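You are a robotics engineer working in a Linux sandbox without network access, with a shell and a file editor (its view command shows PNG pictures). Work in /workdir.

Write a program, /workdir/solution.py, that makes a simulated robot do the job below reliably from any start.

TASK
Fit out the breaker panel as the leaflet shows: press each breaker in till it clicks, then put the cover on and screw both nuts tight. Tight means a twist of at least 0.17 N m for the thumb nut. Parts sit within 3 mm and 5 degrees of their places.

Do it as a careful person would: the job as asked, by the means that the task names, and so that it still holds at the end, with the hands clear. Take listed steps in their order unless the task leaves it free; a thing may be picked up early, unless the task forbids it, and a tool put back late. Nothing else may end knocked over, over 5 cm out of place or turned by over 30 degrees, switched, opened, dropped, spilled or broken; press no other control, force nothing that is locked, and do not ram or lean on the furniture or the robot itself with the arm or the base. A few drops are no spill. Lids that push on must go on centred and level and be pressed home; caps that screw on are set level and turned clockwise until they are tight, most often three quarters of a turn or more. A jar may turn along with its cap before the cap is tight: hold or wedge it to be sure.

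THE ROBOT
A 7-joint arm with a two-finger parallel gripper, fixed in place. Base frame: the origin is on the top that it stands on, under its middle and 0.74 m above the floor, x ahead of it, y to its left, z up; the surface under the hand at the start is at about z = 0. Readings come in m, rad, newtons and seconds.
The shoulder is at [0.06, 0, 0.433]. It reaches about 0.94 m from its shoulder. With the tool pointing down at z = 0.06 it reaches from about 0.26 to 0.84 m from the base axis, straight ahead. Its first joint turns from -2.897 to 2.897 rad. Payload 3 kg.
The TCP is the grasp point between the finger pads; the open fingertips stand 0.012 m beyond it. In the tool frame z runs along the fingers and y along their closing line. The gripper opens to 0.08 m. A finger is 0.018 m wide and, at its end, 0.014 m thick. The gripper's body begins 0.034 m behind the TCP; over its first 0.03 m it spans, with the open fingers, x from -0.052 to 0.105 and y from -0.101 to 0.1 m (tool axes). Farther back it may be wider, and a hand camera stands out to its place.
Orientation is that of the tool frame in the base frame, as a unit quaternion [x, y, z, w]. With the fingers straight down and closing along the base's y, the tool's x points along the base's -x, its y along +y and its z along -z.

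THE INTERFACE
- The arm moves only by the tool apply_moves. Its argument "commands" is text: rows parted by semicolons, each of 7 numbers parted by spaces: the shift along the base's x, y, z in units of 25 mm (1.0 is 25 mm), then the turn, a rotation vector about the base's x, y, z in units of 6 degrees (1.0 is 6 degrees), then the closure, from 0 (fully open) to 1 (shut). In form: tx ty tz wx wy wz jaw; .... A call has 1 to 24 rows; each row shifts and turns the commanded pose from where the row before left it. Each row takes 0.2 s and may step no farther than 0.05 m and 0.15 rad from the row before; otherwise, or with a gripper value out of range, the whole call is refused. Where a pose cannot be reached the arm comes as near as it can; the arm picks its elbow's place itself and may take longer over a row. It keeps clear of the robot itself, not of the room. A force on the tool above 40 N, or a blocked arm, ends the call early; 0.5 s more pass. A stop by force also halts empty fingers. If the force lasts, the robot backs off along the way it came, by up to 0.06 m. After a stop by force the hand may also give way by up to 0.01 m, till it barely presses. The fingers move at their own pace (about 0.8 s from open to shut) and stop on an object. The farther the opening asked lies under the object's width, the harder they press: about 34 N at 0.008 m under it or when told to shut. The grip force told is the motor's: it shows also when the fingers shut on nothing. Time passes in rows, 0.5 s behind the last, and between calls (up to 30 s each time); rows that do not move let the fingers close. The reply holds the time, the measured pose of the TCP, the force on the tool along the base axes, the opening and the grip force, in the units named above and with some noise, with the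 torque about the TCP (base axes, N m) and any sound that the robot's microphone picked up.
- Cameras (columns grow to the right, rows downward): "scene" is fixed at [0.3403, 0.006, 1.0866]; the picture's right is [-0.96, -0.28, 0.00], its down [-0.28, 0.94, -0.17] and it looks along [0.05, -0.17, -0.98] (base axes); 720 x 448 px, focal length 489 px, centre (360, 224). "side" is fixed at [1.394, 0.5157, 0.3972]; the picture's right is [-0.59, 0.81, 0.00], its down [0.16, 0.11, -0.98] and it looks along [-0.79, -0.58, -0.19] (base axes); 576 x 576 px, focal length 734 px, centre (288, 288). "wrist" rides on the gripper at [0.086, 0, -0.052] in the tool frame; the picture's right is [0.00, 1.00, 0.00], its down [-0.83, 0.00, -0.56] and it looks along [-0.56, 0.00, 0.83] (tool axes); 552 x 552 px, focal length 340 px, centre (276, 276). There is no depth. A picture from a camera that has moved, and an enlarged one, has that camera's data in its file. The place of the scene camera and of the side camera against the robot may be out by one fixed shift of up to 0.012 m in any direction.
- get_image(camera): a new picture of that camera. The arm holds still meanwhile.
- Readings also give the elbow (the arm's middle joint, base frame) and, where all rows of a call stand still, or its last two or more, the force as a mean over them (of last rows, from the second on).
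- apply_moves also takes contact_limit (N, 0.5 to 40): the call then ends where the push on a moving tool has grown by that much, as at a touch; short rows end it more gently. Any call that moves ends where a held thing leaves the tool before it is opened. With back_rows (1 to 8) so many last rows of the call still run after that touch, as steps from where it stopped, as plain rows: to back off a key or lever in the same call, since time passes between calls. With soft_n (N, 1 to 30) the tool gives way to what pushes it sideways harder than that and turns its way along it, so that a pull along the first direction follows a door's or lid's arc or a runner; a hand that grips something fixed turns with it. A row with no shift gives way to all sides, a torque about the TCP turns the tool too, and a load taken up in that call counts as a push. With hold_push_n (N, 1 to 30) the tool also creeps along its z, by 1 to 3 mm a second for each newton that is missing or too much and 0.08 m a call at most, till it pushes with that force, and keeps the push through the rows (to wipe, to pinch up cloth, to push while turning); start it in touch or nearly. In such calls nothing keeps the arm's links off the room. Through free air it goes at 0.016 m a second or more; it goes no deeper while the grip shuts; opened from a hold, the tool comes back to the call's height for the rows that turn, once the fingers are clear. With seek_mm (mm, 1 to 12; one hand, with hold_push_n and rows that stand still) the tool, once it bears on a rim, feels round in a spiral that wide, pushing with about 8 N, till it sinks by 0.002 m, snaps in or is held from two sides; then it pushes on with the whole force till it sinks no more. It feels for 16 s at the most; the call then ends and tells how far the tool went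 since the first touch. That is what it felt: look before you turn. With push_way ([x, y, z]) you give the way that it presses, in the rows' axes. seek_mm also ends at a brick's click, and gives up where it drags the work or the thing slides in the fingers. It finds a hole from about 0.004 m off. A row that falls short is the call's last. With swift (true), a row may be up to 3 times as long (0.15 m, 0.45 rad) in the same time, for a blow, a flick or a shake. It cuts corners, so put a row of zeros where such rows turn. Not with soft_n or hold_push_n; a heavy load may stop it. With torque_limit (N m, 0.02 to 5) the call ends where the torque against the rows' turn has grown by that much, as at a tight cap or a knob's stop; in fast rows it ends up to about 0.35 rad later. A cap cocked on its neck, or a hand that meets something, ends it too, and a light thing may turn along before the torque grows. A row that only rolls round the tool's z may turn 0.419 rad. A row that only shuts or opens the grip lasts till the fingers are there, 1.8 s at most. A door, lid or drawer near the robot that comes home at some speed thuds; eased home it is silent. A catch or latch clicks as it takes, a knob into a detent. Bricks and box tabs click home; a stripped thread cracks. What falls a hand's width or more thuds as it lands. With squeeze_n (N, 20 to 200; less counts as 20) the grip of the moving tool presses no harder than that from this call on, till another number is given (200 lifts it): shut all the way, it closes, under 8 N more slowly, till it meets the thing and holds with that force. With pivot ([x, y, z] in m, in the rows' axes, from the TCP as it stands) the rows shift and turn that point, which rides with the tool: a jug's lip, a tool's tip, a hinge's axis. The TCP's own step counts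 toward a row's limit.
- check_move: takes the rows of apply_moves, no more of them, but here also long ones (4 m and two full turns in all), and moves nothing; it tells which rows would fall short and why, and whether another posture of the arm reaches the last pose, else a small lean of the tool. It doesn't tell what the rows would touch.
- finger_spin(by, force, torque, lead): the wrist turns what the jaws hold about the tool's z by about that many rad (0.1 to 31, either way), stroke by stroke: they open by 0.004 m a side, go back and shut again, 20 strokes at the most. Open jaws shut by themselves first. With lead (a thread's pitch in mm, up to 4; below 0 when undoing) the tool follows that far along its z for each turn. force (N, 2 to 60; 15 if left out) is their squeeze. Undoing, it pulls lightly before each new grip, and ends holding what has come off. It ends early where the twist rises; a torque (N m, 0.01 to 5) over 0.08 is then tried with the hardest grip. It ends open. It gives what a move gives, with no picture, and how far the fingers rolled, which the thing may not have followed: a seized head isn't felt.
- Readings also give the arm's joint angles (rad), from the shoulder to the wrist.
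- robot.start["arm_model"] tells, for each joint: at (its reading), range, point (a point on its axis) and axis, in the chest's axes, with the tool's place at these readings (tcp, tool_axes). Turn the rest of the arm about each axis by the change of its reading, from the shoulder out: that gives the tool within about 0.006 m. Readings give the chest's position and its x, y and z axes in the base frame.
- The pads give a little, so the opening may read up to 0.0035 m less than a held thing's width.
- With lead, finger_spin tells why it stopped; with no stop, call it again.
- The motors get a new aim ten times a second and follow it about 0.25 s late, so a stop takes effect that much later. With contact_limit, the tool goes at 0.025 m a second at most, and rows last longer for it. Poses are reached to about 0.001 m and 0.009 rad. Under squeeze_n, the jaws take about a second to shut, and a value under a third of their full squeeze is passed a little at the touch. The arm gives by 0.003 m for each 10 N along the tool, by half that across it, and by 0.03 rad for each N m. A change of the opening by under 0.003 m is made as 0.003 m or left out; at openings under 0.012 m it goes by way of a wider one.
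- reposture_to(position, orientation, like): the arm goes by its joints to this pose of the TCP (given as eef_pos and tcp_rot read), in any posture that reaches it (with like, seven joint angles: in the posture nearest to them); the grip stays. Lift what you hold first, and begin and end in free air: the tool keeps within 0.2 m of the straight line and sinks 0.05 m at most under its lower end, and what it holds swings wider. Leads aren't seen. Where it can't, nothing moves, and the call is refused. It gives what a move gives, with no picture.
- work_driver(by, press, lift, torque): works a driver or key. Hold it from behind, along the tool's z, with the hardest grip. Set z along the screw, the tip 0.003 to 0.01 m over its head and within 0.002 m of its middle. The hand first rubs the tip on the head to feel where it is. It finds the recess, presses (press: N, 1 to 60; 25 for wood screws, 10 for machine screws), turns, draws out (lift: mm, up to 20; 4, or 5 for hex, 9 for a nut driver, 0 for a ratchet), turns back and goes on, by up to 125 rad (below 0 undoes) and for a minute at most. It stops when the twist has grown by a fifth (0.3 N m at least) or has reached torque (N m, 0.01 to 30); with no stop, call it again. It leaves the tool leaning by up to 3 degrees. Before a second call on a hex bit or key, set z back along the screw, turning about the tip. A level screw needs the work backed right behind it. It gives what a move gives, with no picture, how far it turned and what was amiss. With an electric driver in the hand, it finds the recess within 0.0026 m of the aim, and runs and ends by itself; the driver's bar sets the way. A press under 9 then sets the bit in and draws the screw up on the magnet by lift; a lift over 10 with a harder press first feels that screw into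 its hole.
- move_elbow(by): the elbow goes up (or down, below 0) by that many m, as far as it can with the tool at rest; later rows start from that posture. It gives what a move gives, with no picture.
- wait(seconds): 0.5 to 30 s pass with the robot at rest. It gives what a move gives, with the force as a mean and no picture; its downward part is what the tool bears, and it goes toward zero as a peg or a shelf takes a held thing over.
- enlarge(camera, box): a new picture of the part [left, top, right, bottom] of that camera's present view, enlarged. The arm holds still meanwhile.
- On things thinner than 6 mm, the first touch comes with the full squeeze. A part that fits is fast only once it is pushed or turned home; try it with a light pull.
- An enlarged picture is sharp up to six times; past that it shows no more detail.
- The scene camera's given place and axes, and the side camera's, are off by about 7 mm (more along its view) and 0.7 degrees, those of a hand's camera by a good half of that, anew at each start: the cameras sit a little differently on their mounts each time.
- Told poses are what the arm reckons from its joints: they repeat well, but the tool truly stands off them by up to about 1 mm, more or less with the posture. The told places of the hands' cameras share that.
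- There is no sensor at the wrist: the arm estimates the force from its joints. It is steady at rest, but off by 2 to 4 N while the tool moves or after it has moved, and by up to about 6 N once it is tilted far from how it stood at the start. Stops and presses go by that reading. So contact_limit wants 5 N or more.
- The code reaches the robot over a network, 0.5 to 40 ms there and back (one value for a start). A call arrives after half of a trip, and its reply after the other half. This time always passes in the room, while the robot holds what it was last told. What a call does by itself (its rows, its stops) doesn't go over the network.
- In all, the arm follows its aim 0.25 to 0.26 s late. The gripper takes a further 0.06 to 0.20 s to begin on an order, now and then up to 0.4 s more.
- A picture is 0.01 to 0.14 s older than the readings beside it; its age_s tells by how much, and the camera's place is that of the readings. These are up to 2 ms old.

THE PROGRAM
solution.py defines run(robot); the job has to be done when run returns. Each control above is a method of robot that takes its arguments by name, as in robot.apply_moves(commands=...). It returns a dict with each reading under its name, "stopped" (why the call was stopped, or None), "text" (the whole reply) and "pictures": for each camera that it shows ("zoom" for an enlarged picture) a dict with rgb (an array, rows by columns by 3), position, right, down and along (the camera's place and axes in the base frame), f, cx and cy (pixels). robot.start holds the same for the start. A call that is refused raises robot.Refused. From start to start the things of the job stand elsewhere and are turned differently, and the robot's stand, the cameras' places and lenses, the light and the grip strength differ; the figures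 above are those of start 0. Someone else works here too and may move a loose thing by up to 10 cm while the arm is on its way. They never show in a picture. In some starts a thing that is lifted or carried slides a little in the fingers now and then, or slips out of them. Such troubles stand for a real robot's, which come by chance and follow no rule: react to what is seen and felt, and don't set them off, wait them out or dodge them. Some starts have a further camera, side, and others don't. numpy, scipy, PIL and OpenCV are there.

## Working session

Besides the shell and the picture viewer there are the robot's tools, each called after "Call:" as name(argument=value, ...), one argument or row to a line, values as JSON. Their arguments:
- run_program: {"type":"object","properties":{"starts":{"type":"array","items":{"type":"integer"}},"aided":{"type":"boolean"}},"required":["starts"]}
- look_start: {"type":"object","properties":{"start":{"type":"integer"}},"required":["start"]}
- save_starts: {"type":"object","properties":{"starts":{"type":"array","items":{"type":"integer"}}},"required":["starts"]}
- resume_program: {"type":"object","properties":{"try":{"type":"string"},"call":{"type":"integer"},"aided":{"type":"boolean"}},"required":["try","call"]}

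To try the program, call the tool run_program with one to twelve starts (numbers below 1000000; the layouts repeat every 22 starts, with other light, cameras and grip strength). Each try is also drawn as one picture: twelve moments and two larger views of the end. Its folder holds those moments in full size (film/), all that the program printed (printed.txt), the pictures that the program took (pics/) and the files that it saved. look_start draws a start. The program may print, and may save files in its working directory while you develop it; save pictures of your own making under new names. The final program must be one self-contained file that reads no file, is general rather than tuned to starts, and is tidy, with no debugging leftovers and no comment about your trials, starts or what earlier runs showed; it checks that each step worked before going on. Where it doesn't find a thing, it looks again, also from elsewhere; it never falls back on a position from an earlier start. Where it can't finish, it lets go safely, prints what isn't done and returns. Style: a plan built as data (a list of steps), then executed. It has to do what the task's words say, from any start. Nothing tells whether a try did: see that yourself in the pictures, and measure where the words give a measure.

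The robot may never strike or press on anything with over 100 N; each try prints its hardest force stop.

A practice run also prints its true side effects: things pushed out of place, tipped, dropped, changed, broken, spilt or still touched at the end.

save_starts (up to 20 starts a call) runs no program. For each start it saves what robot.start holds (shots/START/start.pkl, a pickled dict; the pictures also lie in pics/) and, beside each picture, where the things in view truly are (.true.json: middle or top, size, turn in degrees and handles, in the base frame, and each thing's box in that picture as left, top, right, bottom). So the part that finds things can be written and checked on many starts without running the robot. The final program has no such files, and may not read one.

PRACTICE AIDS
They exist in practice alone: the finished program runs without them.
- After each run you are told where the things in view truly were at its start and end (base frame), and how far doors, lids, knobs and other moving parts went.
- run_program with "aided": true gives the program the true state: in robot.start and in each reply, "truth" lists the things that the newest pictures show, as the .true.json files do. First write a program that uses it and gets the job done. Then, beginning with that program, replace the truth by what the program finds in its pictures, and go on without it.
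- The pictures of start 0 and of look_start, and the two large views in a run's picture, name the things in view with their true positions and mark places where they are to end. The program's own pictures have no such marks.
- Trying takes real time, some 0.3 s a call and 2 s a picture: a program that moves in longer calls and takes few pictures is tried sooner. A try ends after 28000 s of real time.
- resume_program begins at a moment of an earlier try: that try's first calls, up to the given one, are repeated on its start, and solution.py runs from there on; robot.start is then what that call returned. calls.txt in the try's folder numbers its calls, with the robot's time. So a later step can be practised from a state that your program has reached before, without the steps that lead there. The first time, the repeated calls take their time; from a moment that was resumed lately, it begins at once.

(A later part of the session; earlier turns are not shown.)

```bash
cd /workdir && cat src/j_bench.py src/k_survey.py
```

```text
# ---------------------------------------------------------------- what is known of the table

@dataclass(eq=False)
class Part:
    kind: str
    pose: np.ndarray
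    quality: float = 0.0       # of the sighting that gave the pose
    seen: int = 0              # the number of the last picture that showed it
    doubts: int = 0            # pictures since then that should have shown it
    fitted: bool = False
    astray: bool = False       # it does not lie flat on the table, so one picture does not tell its pose
    rechecked: bool = False    # it was sought afresh just now, and found where it was believed to be

    @property
    def shape(self):
        return SHAPES[self.kind]

    @property
    def middle(self):
        return carry(self.pose, self.shape.middle)


class Bench:
    """The panel, the leaflet and the parts, as they were last seen."""

    def __init__(self):
        self.panel = np.eye(4)
        self.sighted = self.panel        # the panel as the wrist camera sees it from the arm's present posture
        self.leaflet = None
        self.cover_rest = []             # the block under the cover, once the cover is off it
        self.bumps = []                  # where something unseen was felt
        self.misses = []                 # poses of the tool at which a grip has just failed
        self.parts = []
        self.pictures = 0
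        self.edges = None                # of the table, as the equations of lines

    @property
    def level(self):
        return self.panel[2, 3]

    def loose(self, kind):
        return [part for part in self.parts if part.kind == kind and not part.fitted]

    def part_in(self, seat):
        return next((part for part in self.parts if near(part.pose, self.panel @ seat, 10 * MM, np.pi)), None)

    def intruders(self):
        """The loose parts that lie in the panel or on it."""
        return [part for part in self.parts if not part.fitted
                and (np.abs(carry(inverse(self.panel), part.middle)[:2]) < PANEL.hull[4][1, :2]).all()]

    def missing(self):
        return [kind for kind, count in KIT.items() if sum(part.kind == kind for part in self.parts) < count]

    def surroundings(self):
        """The leaflet, the wall behind it, and the ends of the table, where other work stands."""
        if self.leaflet is None:
            leaflet, hull = self.panel @ shift(y=0.11) @ LEAFLET_LEAN, [box(-400, 400, -4, 307, -150, 4)]
        else:
            leaflet, hull = self.leaflet, LEAFLET.hull
        wall = carry(inverse(self.panel) @ leaflet, (0, 0.303, 0))[1] / MM + 20
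        return [(leaflet, hull), (self.panel, [box(-1500, 1500, wall, 900, 0, 1000), box(390, 1500, -150, 900, 0, 56),
                                               box(560, 1500, -150, 900, 0, 280), box(-1500, -500, -100, 900, 0, 60)])]

    def obstacles(self, *without, table=True):
        parts = [(part.pose, part.shape.hull) for part in self.parts if part not in without]
        return Obstacles([(np.eye(4), FIXTURES[0 if table else 1:]), (self.panel, PANEL.hull),
                          *self.surroundings(), *self.cover_rest, *self.bumps, *parts])

    def blinds(self, *without):
        """What may hide things from a camera."""
        things = [(np.eye(4), FIXTURES[2:]), (self.panel, PANEL.solids[:5])]
        things += [] if self.leaflet is None else [(self.leaflet, LEAFLET.solids)]
        return things + [(part.pose, part.shape.solids) for part in self.parts if part not in without]

    def on_table(self, point, slack=0.0):
        """Whether a point lies where the kit's parts can be: before the wall and short of the other work."""
        x, y, _ = carry(inverse(self.panel), point)
        return -0.48 < x < 0.34 + slack and -0.48 < y < 0.3

    def depth(self, points):
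        """How far inside the table's edges points lie."""
        return -(points[..., :2] @ self.edges[:, :2].T + self.edges[:, 2]).max(-1)

    def trace_table(self, views):
        """Find the table's edges: its top reaches as far as it looks the way it does round the panel and the parts."""
        ticks = np.arange(-0.6, 0.5, 0.01)
        points = carry(self.panel, [(x, y, 0) for x in ticks for y in ticks])
        known = np.array([np.zeros(3), *carry(self.panel, corners(PANEL.hull[4])), *(part.middle for part in self.parts)])
        self.edges = ConvexHull(known[:, :2]).equations
        among = self.depth(points) > 0
        seen = np.array([view.shows(points, self.blinds()) for view in views])
        tints = np.array([view.read(view.tint, view.project(points)) for view in views])
        alike = seen & (np.abs(tints - np.median(tints[seen & among], 0)) < (0.55, 0.3, 0.15)).all(2)
        mask = (among | (2 * alike.sum(0) > seen.sum(0))).reshape(len(ticks), -1).astype(np.uint8)
        labels = cv2.connectedComponents(cv2.morphologyEx(mask, cv2.MORPH_OPEN, np.ones((5, 5), np.uint8)))[1].ravel()
        top = points[np.isin(labels, labels[among & (labels > 0)])]
        self.edges = ConvexHull(np.r_[known, top][:, :2]).equations

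    def may_lie(self, kind, pose):
        """Whether a part at this pose on the table would stay out of the panel."""
        return Obstacles([(self.panel, PANEL.hull[:5])]).clearance(pose, SHAPES[kind].hull)[0] > -6 * MM

    def take_in(self, view, enlarge, kinds):
        """Bring these kinds of part up to date from a wrist picture; enlarge(point, size) gives a closer view."""
        self.pictures += 1
        for kind in kinds:
            if kind == "cover":
                self.follow_cover(view)
                continue
            for blob in blobs(view, kind):
                self.follow_blob(view, kind, blob, enlarge)
            for part in self.loose(kind):
                if part.seen < self.pictures:
                    self.follow_edges(view, part)
        self.weed_out()

    def weed_out(self):
        """Forget the less certain of two parts in one place, and those that the kit has too few of."""
        kept = []
        for part in sorted(self.parts, key=lambda part: (not part.fitted, part.doubts, -part.seen, -part.quality)):
            double = any(np.linalg.norm(part.middle - other.middle) < 12 * MM and "cover" not in (part.kind, other.kind)
                         for other in kept)
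            if part.fitted or not double and sum(other.kind == part.kind for other in kept) < KIT[part.kind]:
                kept.append(part)
        self.parts = kept

    def follow_edges(self, view, part):
        """Confirm, doubt or forget a part that its colour did not show."""
        blinds, sharpness = self.blinds(part), view.scale(part.middle)
        (suits,), (share,), _ = likeness(view, part.kind, part.pose[None], blinds, (9 * MM * sharpness) ** 2)
        if share < 0.6 or sharpness < 700 or unit(view.eye - part.middle)[2] < 0.25:
            return
        found = fit([view], part.shape, part.pose, leeway(5 * MM, 0.1 if part.kind in POLES else 1e-3, 1 * MM), blinds)
        if suits < 0.3:
            self.parts.remove(part)
        elif suits < 0.6 or found.support < (0.45 if part.astray else 0.6):
            part.doubts += 1
        elif sharpness > 1300:
            part.pose, part.seen, part.doubts = found.pose, self.pictures, 0

    def owner(self, view, kind, pixel):
        """The known part of this kind whose colour should show at the pixel."""
        points, _, coloured = skin(kind)
        misses = {part: np.linalg.norm(view.project(carry(part.pose, points[coloured])) - pixel, axis=1).min()
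                  / view.scale(part.middle) for part in self.parts if part.kind == kind}
        return min((part for part in misses if misses[part] < 10 * MM), key=misses.get, default=None)

    def follow_blob(self, view, kind, blob, enlarge):
        part = self.owner(view, kind, blob[0])
        blinds = self.blinds(part)
        spot = view.on_level(blob[0], 0.06 if kind in POLES else 0.009)
        if part.fitted if part else not (self.on_table(spot) and view.shows(spot[None], blinds)[0]):
            return
        merit, pose = refine(view, kind, blob[1], part.pose, blinds) if part else (0.0, None)
        if merit < 0.6 and not (part and part.astray):
            merit, pose = best_of([(merit + 0.05, pose), explain(view, kind, blob, self.level, blinds)])
        if merit < 0.3:
            return
        middle = carry(pose, SHAPES[kind].middle)
        sharpness = view.scale(middle)
        known = part and near(part.pose, pose, 5 * MM, 8 * DEG)
        if not known and (part and part.astray or not self.may_lie(kind, pose)):
            return
        if not known and sharpness < 2000:
            close = enlarge(middle, 0.16 if kind in POLES else 0.08)
            sharpness = close.scale(middle)
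            points, _, coloured = skin(kind)
            expected = close.project(carry(pose, points[coloured].mean(0)))
            blob = min(blobs(close, kind), default=None,
                       key=lambda each: np.linalg.norm(each[0] - expected) / each[1] ** 0.5)
            if blob is None:
                return
            merit, pose = refine(close, kind, blob[1], pose, blinds)
            if merit < 0.7:
                merit, pose = best_of([(merit, pose), explain(close, kind, blob, self.level, blinds)])
        if not known and merit < 0.5:
            return
        if part is None:
            part = Part(kind, pose)
            self.parts.append(part)
        quality = merit * min(sharpness, 2000) / 2000
        if not known or quality > 0.7 * part.quality:
            part.pose, part.quality = pose, quality
        part.seen, part.doubts = self.pictures, 0

    def strays(self, view, kind):
        """The blobs of this kind's colour that belong to no known part, nor to the leaflet."""
        alike = [other for other in KIT if view.colours[other] is view.colours[kind]]
        leaflet = [] if self.leaflet is None else [(self.leaflet, LEAFLET.solids)]
        return [blob for blob in blobs(view, kind) for spot in [view.on_level(blob[0], self.level + 0.03)]
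                if self.on_table(spot, 0.15 * (kind == "cover")) and view.shows(spot[None], leaflet)[0]
                and not any(self.owner(view, other, blob[0]) for other in alike)]

    def make_out(self, views, kind):
        """Add the part of this kind that these views, taken from several sides, show in any pose; gives it or None."""
        sights = [Sight(view, blob) for view in views for blob in self.strays(view, kind)]
        groups = [group for group in groupings(sights) if -5 * MM < crossing(group)[0][2] - self.level < 0.16]
        dbg('   groups', len(sights), [(len(group), crossing(group)[0].round(3)) for group in groups])
        merit, pose = best_of(tumbled(views, group, kind, self.blinds()) for group in groups[:4])
        if merit < 0.42:
            return None
        flat_down = any(pose[2, :3] @ rest[2, :3] > 0.9995 and abs(pose[2, 3] - self.level - rest[2, 3]) < 2 * MM
                        for rest in rests(kind)[:None if kind in POLES else 1])
        self.parts.append(Part(kind, pose, 1.0, self.pictures, astray=not flat_down))
        dbg('   made out', kind, merit, flat_down, self.parts[-1].middle, np.degrees(np.arccos(min(1, pose[2, 2]))))
        return self.parts[-1]

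    def follow_cover(self, view):
        part = next((part for part in self.parts if part.kind == "cover"), None)
        blinds = self.blinds(part)
        if part and (part.fitted or view.shows(carry(part.pose, COVER.edges).mean(1), blinds).mean() < 0.5):
            return
        slack = leeway(0.01, 0.05, 3 * MM, 1 * DEG)
        found = search([view], COVER, part.pose, slack, blinds, (4,)) if part else Fit(np.eye(4))
        around = carry(self.panel, (0.25, 0, 0))
        if found.support < 0.75 and view.shows(around[None])[0] and not (part and part.astray):
            found = best_fit([found, find_cover(view, around, blinds)])
        if found.support > 0.6 and found.points > 150:
            if part is None:
                part = Part("cover", found.pose)
                self.parts.append(part)
            if found.support > min(0.8, part.quality) or not near(found.pose, part.pose, 20 * MM, 10 * DEG):
                part.pose, part.quality = found.pose, found.support
            part.seen = self.pictures


# ---------------------------------------------------------------- getting to know the table

STEEP, SLANT = (17, 34), (-15, -5)      # leans of the hand, in degrees, for a look from above and from the side
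ROUND_THE_POLE = [(-0.12, 0.4, 0.5), (-0.36, 0.36, 0.58), (-0.38, 0.15, 0.6), (-0.33, -0.05, 0.6), (-0.15, -0.1, 0.62),
                  (0.2, 0, 0.6), (0.36, 0.1, 0.45)]      # behind it and over the shoulder to the front


def go_and_look(hand, bench, target, distance, pitches=STEEP, unlike=()):
    """A wrist picture of a point from about that far and from another side than some earlier views, or None."""
    aim = CAMERA[:3, :3] @ unit((0, -0.12, 1))
    tools = np.array([turn(Z, yaw * DEG) @ DOWN @ turn(Y, pitch * DEG) for yaw in range(0, 360, 30) for pitch in pitches])
    ways = tools[:, :3, :3] @ aim
    eyes = target - distance * ways
    tools[:, :3, 3] = eyes - tools[:, :3, :3] @ CAMERA[:3, 3]
    obstacles = bench.obstacles()
    joints, strain = hand.arm.postures(tools, obstacles, ROOM)
    cost = strain + 0.3 * np.abs(joints - hand.joints).sum(1) + np.where(hand.clearance(joints, obstacles) > ROOM, 0, np.inf)
    for view in unlike:
        cost += 12 * ramp(-np.linalg.norm(ways - unit(target - view.eye), axis=1), -0.6, 0)
    for k, eye in enumerate(eyes):
        cost[k] += 6 * any(hidden(carry(inverse(pose), [target]), carry(inverse(pose), eye), solids)[0]
                           for pose, solids in bench.blinds()[:3])
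    if not np.isfinite(cost.min()):
        return None
    hand.travel(joints[cost.argmin()], obstacles)
    return hand.look()


def lookout(hand, bearing):
    """The posture with the hand drawn in and raised, towards a bearing."""
    tool = shift(*hand.arm.points[0][:2]) @ turn(Z, bearing) @ shift(0.33, 0, 0.42) @ DOWN
    return hand.arm.solve(tool, np.r_[bearing, hand.joints[1:6], 0])[0][0]


def behind_pole(hand):
    """Whether the arm reaches round the back of the pole on its stand."""
    x, y, _ = (np.vstack([hand.arm.points[0], hand.arm.balls(hand.joints)[0]]) - POLE.mean(0)).T
    return np.unwrap(np.arctan2(y, x))[-1] < -np.pi


def leave_pole(hand):
    """Bring the arm to the front of the pole and swing it clear."""
    if behind_pole(hand):
        for place in ROUND_THE_POLE:
            if hand.move(frame(place, hand.pose[:3, :3]), contact_limit=15):
                raise Trouble("the arm was stopped on its way round the pole")
    pole, axis = Obstacles([(np.eye(4), [POLE])]), shift(*hand.arm.points[0])
    for _ in range(8):
        if hand.clearance(hand.joints, pole)[0] > ROOM:
            return
        dbg('swing', hand.joints, hand.clearance(hand.joints, pole))
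        if hand.move(axis @ turn(Z, -8 * DEG) @ inverse(axis) @ hand.pose, contact_limit=15):
            break
    raise Trouble("the arm does not get clear of the pole")


def locate_panel(hand):
    """The panel's rough pose, from the fixed cameras or else from the wrist, with the arm at several bearings."""
    found = find_panel(View(hand.robot.start["pictures"]["scene"]))
    leave_pole(hand)
    fixtures, first = Obstacles([(np.eye(4), FIXTURES)]), min(hand.joints[0], 80 * DEG)
    hand.travel(lookout(hand, first), fixtures)
    for bearing in sorted(np.arange(-135, 46, 45) * DEG, key=lambda angle: abs(angle - first)):
        if found.support > 0.68:
            break
        hand.travel(lookout(hand, bearing), fixtures)
        scene = View(hand.robot.get_image(camera="scene")["pictures"]["scene"])
        found = best_fit([found, find_panel(scene), find_panel(hand.look())])
    if found.support < 0.55:
        raise Trouble("the panel was not found")
    return levelled(found.pose)


def spin_over_panel(hand, bench):
    """Pictures from above the panel, with only the last joint turned between them."""
    obstacles = bench.obstacles()
    tools = [bench.panel @ shift(0, -0.015, 0.22) @ turn(Z, yaw) @ DOWN for yaw in np.arange(4) * np.pi / 2]
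    joints, strain = hand.arm.postures(tools, obstacles)
    if not np.isfinite(strain.min()):
        raise Trouble("the panel is out of reach")
    views = []
    for spin in np.linspace(hand.arm.high[6] - 0.4, hand.arm.low[6] + 0.4, 4):
        hand.travel(np.r_[joints[strain.argmin(), :6], spin], obstacles)
        views.append(hand.look())
    return views


def meet_panel(hand, bench):
    """Find the panel with the wrist camera and calibrate that on it; gives the pictures."""
    for distance in (0.4, 0.33, 0.46):
        view = go_and_look(hand, bench, bench.panel[:3, 3], distance)
        found = find_panel(view) if view else Fit(bench.panel)
        dbg('far look', found.support, mm(inverse(bench.panel) @ found.pose))
        if found.support > 0.6:
            bench.panel = levelled(found.pose)
            views = [view, *spin_over_panel(hand, bench)]
            errors, panel, agreeing = calibrate(views, bench.panel)
            if agreeing >= 3:
                hand.errors, bench.panel = errors, panel
                return views
    raise Trouble("the pictures of the panel disagree")


def observe(hand, bench, view, sought=None):
    """Bring the bench up to date from a wrist picture, but for a kind of part that is being sought."""
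    bench.take_in(view, lambda point, size: hand.zoom(view, point, size), [kind for kind in KIT if kind != sought])


def survey(hand, bench):
    """Find the panel, calibrate the wrist camera on it, and find the leaflet and the loose parts."""
    bench.panel = locate_panel(hand)
    views = meet_panel(hand, bench)
    hand.cast = colour_cast(views, bench.panel)
    for x, y in ((0, 0.13), (0.25, -0.02), (0.02, -0.2), (-0.24, -0.15), (-0.22, 0.08)):
        view = go_and_look(hand, bench, carry(bench.panel, (x, y, 0)), 0.36)
        if view:
            views.append(view)
            if bench.leaflet is None:
                found = find_leaflet(views, bench.panel)
                bench.leaflet = found.pose if found.support > 0.5 else None
            observe(hand, bench, view)
    hand.errors, bench.panel, _ = calibrate(views, bench.panel)
    dbg('calibrated', _, mm(twist(hand.errors[:6])), (hand.errors[6:] / DEG).round(2), mm(bench.panel))
    take_stock(hand, bench)
    bench.trace_table(views)
    dbg('missing', bench.missing())


def study(hand, bench, kind, place):
    """Look at a place from several sides for a part that lies there anyhow; gives the part or None."""
    views = []
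    for distance, pitches in ((0.23, (5, *STEEP)), (0.28, SLANT)):
        for _ in range(3):
            view = go_and_look(hand, bench, place, 0.32 if kind == "cover" else distance, pitches, views)
            if view:
                views.append(hand.zoom(view, place, 0.11) if kind == "nut" else view)
        part = bench.make_out(views, kind)
        if part:
            return part
    return None


def hunt(hand, bench, kind, around):
    """Look the table over, beginning at a point, for one more part of this kind; gives the part or None."""
    around = np.r_[around[:2], bench.level + 0.03]
    spots = carry(bench.panel, [(x, y, 0) for x in (-0.36, -0.18, 0, 0.2) for y in (-0.33, -0.16, 0, 0.14)])
    spots = sorted(spots, key=lambda spot: np.linalg.norm(spot - around))
    views, tried = [], []
    for pitches, spot in [(STEEP, around), *[(SLANT, around)] * 2, *product((STEEP, SLANT), spots)]:
        view = go_and_look(hand, bench, spot, 0.32, pitches, views[-2:] if pitches is SLANT else ())
        if view is None:
            continue
        views.append(view)
        observe(hand, bench, view, kind)
        places = [view.on_level(pixel, around[2]) for pixel, _ in bench.strays(view, kind)]
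        for place in sorted(places, key=lambda place: np.linalg.norm(place - around))[:3]:
            if all(np.linalg.norm(place - other) > 0.03 for other in tried):
                tried.append(place)
                part = study(hand, bench, kind, place)
                if part:
                    return part
    return None


def take_stock(hand, bench):
    """Hunt for the parts of the kit that are not known to be anywhere."""
    for kind in KIT:
        while kind in bench.missing() and hunt(hand, bench, kind, carry(bench.panel, (-0.1, -0.1, 0))):
            pass


def look_again(hand, bench, part):
    """Forget a part and find it afresh."""
    if part in bench.parts:
        bench.parts.remove(part)
    found = hunt(hand, bench, part.kind, part.middle) if part.kind in bench.missing() else None
    if found:
        found.rechecked = near(found.pose, part.pose, 4 * MM, np.pi if part.kind == "nut" else 4 * DEG)
    return found
```

```bash
cd /workdir && cat src/l_plan.py src/m_carry.py
```

```text
# ---------------------------------------------------------------- choosing grips and places

LIFT = 50 * MM


@dataclass
class Hold:
    """A grip on a part at some pose, with the posture that reaches it."""
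    grip: Grip
    pose: np.ndarray
    cost: float
    joints: np.ndarray = None
    roll: float = 0.0      # of the closing line against the part

    @property
    def tool(self):
        return self.pose @ self.grip.pose @ turn(X, self.roll) if self.roll else self.pose @ self.grip.pose


@dataclass
class Manner:
    """How freely the fingers go round a part."""
    play: float
    margin: float
    fine: bool = False
    rolls: tuple = (0.0,)


EASY = Manner(14 * MM, 2.5 * MM)
MANNERS = [EASY, Manner(11 * MM, 2 * MM, True), Manner(7 * MM, 0.8 * MM, True),
           Manner(14 * MM, 1.5 * MM, True, (-10 * DEG, -5 * DEG, 5 * DEG, 10 * DEG))]


def one_for_each_direction(holds):
    best = {}
    for hold in sorted(holds, key=lambda hold: hold.cost):
        best.setdefault((hold.grip.width, hold.roll, *hold.grip.pose[:3, 1:3].round(2).flat), hold)
    return list(best.values())


def fitting_grips(kind):
    """The grips in which a part goes into its place."""
    if kind == "cover":
        holds = [Hold(grip, np.eye(4), grip.cost + 4 * (1 + grip.pose[2, 2]))
                 for grip in grips(kind) if grip.pose[2, 2] < -0.8]
        return [replace(hold.grip, cost=hold.cost) for along in np.array([0, -7.5, 7.5, -12.5, 12.5]) * MM
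                for hold in one_for_each_direction(hold for hold in holds if abs(hold.tool[0, 3] - along) < MM)]
    if kind == "nut":
        return [grip for grip in grips(kind) if grip.pose[2, 2] < -0.999]
    return [Grip(shift(z=SHOULDER_Z + TIP + 2.5 * MM) @ turn(Z, yaw) @ DOWN, 44 * MM, cost)
            for yaw, cost in ((np.pi, 0), (0, 0.5))]


def standing_grips(choice, rest):
    """Those of the grips in which a part can be set down in this way of lying."""
    return [grip for grip in choice
            if rest[2, :3] @ grip.pose[:3, 2] < -0.3 and lowest(rest @ grip.pose, grip.hand)[0] > 2.5 * MM]


@cache
def turning_grips(kind, way, fine=False):
    return standing_grips(grips(kind, fine), rests(kind)[way])


def righting_grips(kind, way):
    """The best grips that take a part from this way of lying and can stand it upright, or a nut more nearly so."""
    rest, best = rests(kind)[way], {}
    choice = standing_grips(turning_grips(kind, 0 if kind in POLES else way), rest)
    for grip in sorted(choice, key=lambda grip: grip.cost + 2 * grip.pose[2, 2]):
        if grip.width < 70 * MM and rest[2, :3] @ grip.pose[:3, 2] < -0.6:
            best.setdefault(tuple(np.sign(grip.pose[:3, 1].round(1))), grip)
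    return list(best.values())


def lowest(tools, solids):
    points = np.concatenate([corners(solid) for solid in solids])
    tools = np.reshape(tools, (-1, 4, 4))
    return (tools[:, 2, :3] @ points.T).min(1) + tools[:, 2, 3]


def with_room(holds, obstacles, level, margin=EASY.margin):
    """The holds that leave the hand clear, there and on its ways in and out, dearer the tighter they are."""
    clear = []
    for opening in {(hold.grip.width, hold.grip.play) for hold in holds}:
        group = [hold for hold in holds if (hold.grip.width, hold.grip.play) == opening]
        hand, tools = group[0].grip.hand, np.array([hold.tool for hold in group])
        height = lowest(tools, hand) - level
        room = np.where((height > 2.2 * MM) & (tools[:, 2, 2] < -0.3), FAR, 0)
        for before, after, spare in ((np.eye(4), np.eye(4), 0), (np.eye(4), shift(z=-HOVER), 2 * margin),
                                     (np.eye(4), shift(z=-HOVER / 3), 0), (shift(z=LIFT), np.eye(4), margin)):
            some = room > margin
            room[some] = np.minimum(room[some], obstacles.clearance(before @ tools[some] @ after, hand) - spare)
        clear += [replace(hold, cost=hold.cost + 2 * ramp(-gap, -12 * MM, 0) ** 2 + 0.5 * ramp(-low, -5 * MM, -2 * MM))
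                  for hold, gap, low in zip(group, room, height) if gap > margin]
    return sorted(clear, key=lambda hold: hold.cost)


def in_reach(arm, holds, obstacles):
    """The holds that the arm reaches, with their postures, dearer the more awkward those are."""
    if not holds:
        return []
    tools = np.array([hold.tool for hold in holds])
    joints, strain = arm.postures(tools, obstacles, onward=(tools @ shift(z=-HOVER), shift(z=LIFT) @ tools))
    return sorted((replace(hold, cost=hold.cost + extra, joints=posture)
                   for hold, posture, extra in zip(holds, joints, strain) if np.isfinite(extra)), key=lambda hold: hold.cost)


def holds_on(arm, bench, part, choice, manner):
    """How the part can be taken where it lies: the best hold for each direction of the hand."""
    holds = [Hold(replace(grip, play=manner.play), part.pose, grip.cost + 10 * abs(roll), roll=roll)
             for grip in choice for roll in manner.rolls
             if part.pose[2, :3] @ grip.pose[:3, 2] < -0.55 and not (roll and grip.width + manner.play > FULL_GAP)]
    spare = arm.spare_reach(np.reshape([hold.tool for hold in holds], (-1, 4, 4)))
    holds = [replace(hold, cost=hold.cost + 2 * ramp(-reach, -20 * MM, 0))
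             for hold, reach in zip(holds, spare) if reach > 2.5 * MM]
    holds = with_room(holds, bench.obstacles(part, table=False), bench.level, manner.margin)
    holds = [hold for hold in holds if not any(near(hold.tool, miss, 5 * MM, 8 * DEG) for miss in bench.misses)]
    return in_reach(arm, one_for_each_direction(holds), bench.obstacles(part))


def grips_for_seat(arm, bench, kind, seat):
    """The fitting grips in which the arm reaches this seat, dearer the more awkward they are there."""
    if kind == "nut":
        return fitting_grips(kind)
    obstacles = bench.obstacles(*bench.loose(kind))
    holds = [Hold(grip, bench.panel @ seat, grip.cost) for grip in fitting_grips(kind)]
    holds = [hold for hold in holds if obstacles.clearance(hold.tool, hold.grip.hand)[0] > 1.5 * MM]
    return [replace(hold.grip, cost=hold.cost) for hold in in_reach(arm, holds, obstacles)]


def free_spots(arm, bench, part, shun=None):
    """Roomy places well inside the table, apart from each other, that the arm reaches with ease."""
    grid = carry(bench.panel, [(x, y, 0.012) for x in np.arange(-0.36, 0.2, 0.015) for y in np.arange(-0.36, 0.2, 0.015)])
    grid = grid[bench.depth(grid) > 0.07]
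    obstacles = bench.obstacles(part, table=False)
    room = np.minimum(*(obstacles.distances(grid + rise * Z).min(1) for rise in (0, 0.04)))
    radius = np.linalg.norm(grid[:, :2] - arm.points[0][:2], axis=1)
    cost = 40 * np.maximum(0.14 - room, 0) + 10 * np.maximum(np.abs(radius - 0.5) - 0.08, 0)
    cost += np.linalg.norm(grid - part.middle, axis=1) + 25 * np.maximum(BRINK - bench.depth(grid), 0)
    cost[room < (0.04 if part.kind == "nut" else 0.062)] = np.inf
    if shun is not None:
        cost[np.linalg.norm(grid - shun, axis=1) < 0.17] = np.inf
    spots = []
    while len(spots) < 8 and np.isfinite(cost.min()):
        spots.append((shift(*grid[cost.argmin(), :2], bench.level), cost.min()))
        cost[np.linalg.norm(grid - grid[cost.argmin()], axis=1) < 0.05] = np.inf
    return spots


def best_set_down(arm, bench, part, picks, rest, onward, shun=None):
    """The best pair of holds that puts the part down in that rest where one of the onward grips can take it."""
    things, obstacles = bench.obstacles(part, table=False), bench.obstacles(part)
    picks = [pick for pick in picks if standing_grips([pick.grip], rest)][:6]
    if not picks or not onward:
        return None
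    poses = [(spot @ turn(Z, yaw * DEG) @ rest, cost)
             for spot, cost in free_spots(arm, bench, part, shun) for yaw in range(0, 360, 20)]
    takes = with_room([Hold(grip, pose, cost + grip.cost) for pose, cost in poses for grip in onward], things, bench.level)
    takes = list({id(hold.pose): hold for hold in reversed(in_reach(arm, takes[:160], obstacles))}.values())
    pick_of = {id(pick.grip): pick for pick in picks}
    puts = with_room([Hold(pick.grip, take.pose, pick.cost + take.cost + 0.5 * apart(pick.pose, take.pose)[1])
                      for pick in picks for take in takes], things, bench.level)
    for first in range(0, min(len(puts), 450), 150):
        reached = in_reach(arm, puts[first:first + 150], obstacles)
        if reached:
            put = min(reached, key=lambda put: put.cost + 0.15 * np.abs(put.joints - pick_of[id(put.grip)].joints).sum())
            return pick_of[id(put.grip)], put
    return None


def plan_shift(arm, bench, part, onward, manner, upright, shun=None):
    """A pick and a set-down, either upright for one of the onward grips or lying where it can be stood up; or None."""
    ways = rests(part.kind)
    lying = sorted(range(1, len(ways)), key=lambda way: -ways[way][2, :3] @ part.pose[2, :3])[:3]
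    if part.kind == "nut":
        lying = [way for way in range(1, len(ways) - 1) if ways[way][2, 2] > part.pose[2, 2] + 0.3] + [len(ways) - 1]
    for way in [0] if upright else lying:
        picks = holds_on(arm, bench, part, turning_grips(part.kind, way, manner.fine), manner)
        after = righting_grips(part.kind, way) if way else onward
        if picks and way and part.kind in POLES:
            after = [grip for grip in after
                     if best_set_down(arm, bench, part, [replace(picks[0], grip=grip)], ways[0], onward, shun)]
        plan = best_set_down(arm, bench, part, picks, ways[way], after, shun)
        if plan:
            return plan
    return None


def clear_away(arm, bench, others):
    """One of these parts, each given with a place to be shunned, with its hold and its set-down; or None."""
    for manner, (other, place), upright in product(MANNERS, others, (True, False)):
        plan = other.kind != "cover" and plan_shift(arm, bench, other, fitting_grips(other.kind), manner, upright, place)
        if plan:
            return other, *plan
    return None


def free_slides(bench, part):
    """The level shifts by which a part can be slid without meeting anything or nearing the table's edge."""
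    slides = np.array([[shift(length * np.cos(angle), length * np.sin(angle)) for length in np.arange(0, 85, 6) * MM]
                       for angle in np.arange(16) * np.pi / 8])
    things = bench.obstacles(part, table=False)
    room = things.clearance(shift(z=10 * MM) @ slides @ part.pose, part.shape.hull).reshape(16, -1)
    inside = bench.depth(slides[..., :3, 3] + part.middle)
    free = np.minimum.accumulate((room > min(room[0, 0] - MM, MM)) & (inside > min(inside[0, 0] - MM, 0.06)), axis=1)
    return slides[:, 2::2][free[:, 2::2]]


def fingertips(part, tool):
    """The shut fingertips at this pose of the tool, as a grip on a part; dearer the more they lean."""
    return Grip(inverse(part.pose) @ tool, 0, np.arccos(min(-tool[2, 2], 1)) / (20 * DEG), 0)


def plan_drag(arm, bench, part, manner):
    """A hold of the shut fingertips on a lying part, and the shift that brings it to where it can be taken; or None."""
    things, obstacles, body = bench.obstacles(part, table=False), bench.obstacles(part), part.shape.hull[0]
    axis = np.abs(part.pose[2, :3]).argmax()
    if abs(part.pose[2, axis]) < 0.9 or part.kind == "cover" or part.kind in POLES and part.pose[2, 2] > 0.9:
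        return None
    top = carry(part.pose, body.mean(0)) + (body[1, axis] - body[0, axis]) / 2 / abs(part.pose[2, axis]) * Z
    tips = [fingertips(part, flat(*top[:2], yaw * DEG, top[2] + TIP) @ DOWN @ turn(Y, lean * DEG))
            for yaw in range(0, 360, 15) for lean in (0, -15, 15)]
    touches = in_reach(arm, with_room([Hold(tip, part.pose, tip.cost) for tip in tips], things, bench.level), obstacles)
    choice = {id(grip): replace(grip, play=manner.play) for way in range(len(rests(part.kind)))
              for grip in turning_grips(part.kind, way, manner.fine) if part.pose[2, :3] @ grip.pose[:3, 2] < -0.8}
    ends = with_room([Hold(grip, slide @ part.pose, grip.cost + 10 * np.linalg.norm(slide[:3, 3]))
                      for slide in free_slides(bench, part) for grip in choice.values()], things, bench.level, manner.margin)
    for end, touch in product(in_reach(arm, ends[:200], obstacles), touches):
        track = [between(part.pose, end.pose, share) @ touch.grip.pose for share in (0.25, 0.5, 0.75, 1)]
        if things.clearance(track, touch.grip.hand).min() > EASY.margin:
            return touch, end.pose @ inverse(part.pose)
    return None


def plan_topple(arm, bench, part):
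    """A hold of the shut fingertips behind a nut on its rim, and the shift that tips it onto its collar; or None."""
    if part.kind != "nut" or abs(part.pose[2, 2]) > 0.3:
        return None
    way, things = -unit(part.pose[:3, 2] * [1, 1, 0]), bench.obstacles(part, table=False)
    spot = np.r_[carry(part.pose, (0, 0, NUT_HEIGHT + 7 * MM))[:2], bench.level + 19 * MM]
    landing = shift(*spot + 23 * MM * way - 10 * MM * Z)
    if things.clearance(landing, NUT.hull)[0] < -3 * MM or bench.depth(landing[:3, 3]) < 0.04:
        return None
    ends, push = np.array(list(product((-6.5 * MM, 6.5 * MM), (-14 * MM, 14 * MM), [TIP]))), shift(*20 * MM * way)
    tools = [turn(Z, yaw * DEG) @ DOWN @ turn(Y, lean * DEG) for yaw in range(0, 360, 10) for lean in range(-30, 31, 5)]
    tips = [fingertips(part, shift(*spot - max(carry(tool, ends), key=way.dot)) @ tool) for tool in tools]
    pushed = with_room([Hold(tip, push @ part.pose, tip.cost) for tip in tips], things, bench.level)
    touches = with_room([replace(hold, pose=part.pose) for hold in pushed], bench.obstacles(table=False), bench.level)
    touches = in_reach(arm, touches[:100], bench.obstacles(part))
    return (touches[0], push) if touches else None


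def next_move(arm, bench, parts, choice):
    """The part to take next and its hold; with a set-down, if it has to be shifted or is a neighbour in the way."""
    for manner in MANNERS:
        for part in parts:
            holds = holds_on(arm, bench, part, choice, manner)
            if holds:
                return part, holds[0], None
        for upright, part in product((True, False), parts):
            plan = part.kind != "cover" and plan_shift(arm, bench, part, choice, manner, upright)
            if plan:
                return part, *plan
    pairs = [(np.linalg.norm(other.middle - part.middle), other, part.middle) for part in parts for other in bench.parts
             if other not in parts and not other.fitted]
    return clear_away(arm, bench, [pair[1:] for pair in sorted(pairs, key=lambda pair: pair[0]) if pair[0] < 0.15])


# ---------------------------------------------------------------- taking and setting down

def posture_near(hand, tool, joints):
    return hand.arm.solve(tool, joints, 30, 0)[0][0]


def in_fingers(view, shape, expected, downs):
    """A held part's pose in a view told in the tool's frame; it may have turned and slid in one of these directions."""

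    def tried(start, slack, reach):
        return fit([view], shape, start, slack * np.repeat([MM, DEG], 3), reach=reach, pivot=np.zeros(3))

    def merit(result):
        slid, turned = apart(result.pose @ inverse(expected), np.eye(4))
        return (result.support - 0.4) * result.points ** 0.5 * (1 - 8 * slid - 0.6 * turned)

    kept = tried(expected, np.array([2, 0.5, 2, 1, 2, 1]), 1.7 * MM)
    if kept.support > 0.85:
        return kept
    slides = {tuple(np.round(down[::2] * length / 2) * 2 * MM) for down in downs for length in (-2, 0, 4, 8, 12, 17, 22)}
    moved = max((tried(shift(x, 0, z) @ turn(Y, angle * DEG) @ expected, np.array([4, 0.7, 4, 1.5, 5, 1.5]), 3 * MM)
                 for x, z in slides for angle in (-14, -7, 0, 7, 14)), key=merit)
    dbg('  slid?', kept.support, moved.support, mm(moved.pose @ inverse(expected))) if merit(moved) > merit(kept) + 1 else None
    return moved if merit(moved) > merit(kept) + 1 else kept


def regard_load(hand):
    """Look at what is held and bring its place in the fingers up to date."""
    view, load = hand.look(), hand.load
    found = in_fingers(view.within(hand.pose), load.part.shape, load.pose, (-hand.pose[2, :3], -load.taken.tool[2, :3]))
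    dbg('  in hand v', _count[0], found.support, found.points, mm(found.pose @ inverse(load.pose)), 'gap', hand.gap, hand.force)
    if found.support < 0.45:
        raise Trouble(f"the {load.part.kind} part can't be made out between the fingers")
    load.pose = found.pose
    return view


def way_up(hand, bench):
    """The shift, straight up if it may be, that takes the held part clear of its neighbours and the table's edge."""
    load, obstacles = hand.load, bench.obstacles(hand.load.part)
    slants = [np.zeros(2)] + [slope * turn(Z, yaw * DEG)[:2, 0] for slope in (0.3, 0.7) for yaw in range(0, 360, 45)]
    choice = []
    for slant in slants:
        shifts = np.array([shift(*slant * rise, rise) for rise in np.arange(5, 125, 5) * MM])
        room = np.minimum(obstacles.clearance(shifts @ hand.pose, load.part.shape.hull, load.pose),
                          obstacles.clearance(shifts @ hand.pose, PALM + fingers(hand.gap)))
        end = min(np.flatnonzero((room > LOAD_ROOM) & (shifts[:, 2, 3] > LIFT - MM)), default=len(shifts) - 1)
        least, depth = room[:end + 1].min(), bench.depth(carry(shifts[end], load.part.middle))
        merit = min(least, -1 * MM) - 2 * MM * np.linalg.norm(slant) + 0.06 * min(depth, 0.1) * (least > 2 * MM)
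        choice.append((merit, shifts[end]))
    return best_of(choice)[1]


def still_there(hand, bench, part):
    """Whether a picture from here shows the part; its edges alone will do if it has just been rechecked."""
    view, rechecked, slack = hand.look(), part.rechecked, leeway(2 * MM, 1 * DEG, 1 * MM)
    part.rechecked = False
    if rechecked and fit([view], part.shape, part.pose, slack, bench.blinds(part), 2 * MM).support > 0.4:
        return True
    observe(hand, bench, view)
    dbg('  hover v', _count[0], False) if part.seen < bench.pictures else None
    return part.seen == bench.pictures and not (part.kind == "nut" and upside_down([view], part.pose, bench.blinds(part)))


def pick(hand, bench, part, hold):
    """Take and lift the part, unless a look from close by shows that the hold no longer suits."""
    grip = hold.grip
    dbg('pick', part.kind, 'w', grip.width, 'lean', np.arccos(min(1, -hold.tool[2, 2])) / DEG, 'cost', hold.cost, 'play', grip.play, 'roll', hold.roll, 'at', part.middle, 'astray' * part.astray)
    hand.open(grip.opening)
    hand.travel(posture_near(hand, hold.tool @ shift(z=-HOVER), hold.joints), bench.obstacles())
    if not still_there(hand, bench, part):
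        look_again(hand, bench, part)
        return False
    dbg('  hover v', _count[0], part.seen == bench.pictures, part.quality, mm(inverse(hold.pose) @ part.pose))
    tool, things = replace(hold, pose=part.pose).tool, bench.obstacles(part, table=False)
    if not near(part.pose, hold.pose, 4 * MM, 5 * DEG) or things.clearance(tool, grip.hand)[0] < 0:
        return False
    hand.move(tool @ shift(z=-HOVER))
    bench.misses.append(hold.tool)
    if hand.move(tool, 5 * MM, contact_limit=10):
        hand.move(tool @ shift(z=-HOVER))
        raise Lost(part, "was not reached, as the hand met something")
    hand.shut()
    dbg('  shut', hand.gap, hand.reply['gripper_force'], hand.force, mm(inverse(tool) @ hand.pose))
    if not -4 * MM < hand.gap - grip.width < 2 * MM + 25 * MM * abs(hold.roll):
        hand.open(grip.opening)
        hand.move(tool @ shift(z=-HOVER))
        raise Lost(part, "is not between the fingers")
    hand.load = Load(part, inverse(grip.pose), Hold(grip, part.pose, hold.cost, hand.joints))
    if part.kind == "cover" and not bench.cover_rest:
        bench.cover_rest = [(part.pose, [COVER_REST])]
    lift = way_up(hand, bench)
    dbg('  lift', lift[:3, 3]) if lift[2, 3] > 0.051 or lift[0, 3] or lift[1, 3] else None
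    if hand.move(lift @ tool, stride=8 * MM):
        hand.lower(tool, 3 * MM)
        hand.open(grip.opening)
        raise Lost(part, "does not come up")
    bench.misses.clear()
    regard_load(hand)
    return True


def let_go(hand):
    load = hand.load
    hand.ease()
    load.part.pose = hand.pose @ load.pose
    hand.open(load.taken.grip.opening)


def put(hand, bench, hold):
    """Set the held part down."""
    part, taken = hand.load.part, hand.load.taken.pose
    hand.travel(posture_near(hand, shift(z=LIFT) @ hold.tool, hold.joints), bench.obstacles(part), bench.depth)
    with suppress(Trouble):
        regard_load(hand)
    tool = hold.pose @ inverse(hand.load.pose)
    hand.move(shift(z=LIFT) @ tool)
    if hand.lower(shift(z=5 * MM) @ tool, 4 * MM) > 6 * MM:
        bench.bumps.append((levelled(hold.pose), [box(-30, 30, -30, 30, 0, 50)]))
        raise Trouble(f"something is in the way of setting the {part.kind} part down")
    hand.move(shift(z=-2.5 * MM) @ tool, 1.5 * MM, contact_limit=5)
    dbg('  put', (hand.pose - tool)[:3, 3] / MM, hand.force)
    let_go(hand)
    part.pose, part.astray = hold.pose, part.astray and hold.pose is taken
    hand.move(hand.pose @ shift(z=-HOVER))
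    if part.astray or part.kind == "nut" and hold.pose[2, 2] < 0.99:
        look_again(hand, bench, part)
        return
    observe(hand, bench, hand.look())
    dbg('  stands v', _count[0], part.seen == bench.pictures, part.quality, mm(inverse(hold.pose) @ part.pose))


def put_back(hand, bench):
    """Set the held part on a free spot if it can stand there in this grip, or else where it came from."""
    part, taken = hand.load.part, hand.load.taken
    kind = part.kind
    plan = kind != "cover" and best_set_down(hand.arm, bench, part, [taken], rests(kind)[0], fitting_grips(kind))
    put(hand, bench, plan[1] if plan else taken)


def nudge(hand, bench, part):
    """With the shut fingertips, tip over a part that offers no grip, or press on it and draw it to a roomier place."""
    tipping = plan_topple(hand.arm, bench, part)
    plan = tipping or next(filter(None, (plan_drag(hand.arm, bench, part, manner) for manner in MANNERS[:3])), None)
    bench.misses.clear()
    if not plan:
        raise Lost(part, "offers no grip within reach")
    touch, way = plan
    dbg('topple' if tipping else 'drag', part.kind, part.middle, way[:3, 3], 'lean', np.arccos(min(1, -touch.tool[2, 2])) / DEG)
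    hand.open(0)
    hand.travel(posture_near(hand, shift(z=LIFT) @ touch.tool, touch.joints), bench.obstacles())
    if tipping:
        if hand.lower(touch.tool, 3 * MM) < 2 * MM:
            hand.move(way @ touch.tool, 2 * MM, contact_limit=10)
    elif abs(hand.lower(shift(z=-6 * MM) @ touch.tool, 3 * MM) - 6 * MM) < 5 * MM:
        dbg('  touched', (hand.pose - touch.tool)[:3, 3] / MM, hand.force)
        hand.move(way @ hand.pose, 2 * MM, hold_push_n=8)
    dbg('  nudged', (hand.pose - way @ touch.tool)[:3, 3] / MM, hand.force)
    hand.move(shift(z=LIFT) @ hand.pose)
    look_again(hand, bench, part)


def fetch(hand, bench, kind, seat):
    """Get a part of this kind into the hand, held so that it can go into its seat."""
    choice, place = grips_for_seat(hand.arm, bench, kind, seat), carry(bench.panel, seat[:3, 3])
    dbg('grips for seat', [round(grip.cost, 2) for grip in choice[:6]], len(choice))
    if not choice:
        raise Trouble("its place is out of reach")
    take_stock(hand, bench)
    for _ in range(12):
        if not bench.loose(kind):
            raise Trouble(f"no loose {kind} part was found")
        intruders = bench.intruders()
        parts = sorted(intruders or bench.loose(kind), key=lambda part: np.linalg.norm(part.middle - place))
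        if parts[0].kind == kind:
            move = next_move(hand.arm, bench, [part for part in parts if part.kind == kind], choice)
        else:
            move = clear_away(hand.arm, bench, [(parts[0], None)])
        if move is None:
            nudge(hand, bench, parts[0])
            continue
        part, hold, set_down = move
        if pick(hand, bench, part, hold):
            if set_down is None:
                return part
            put(hand, bench, set_down)
    raise Trouble(f"the {kind} part could not be taken up")
```

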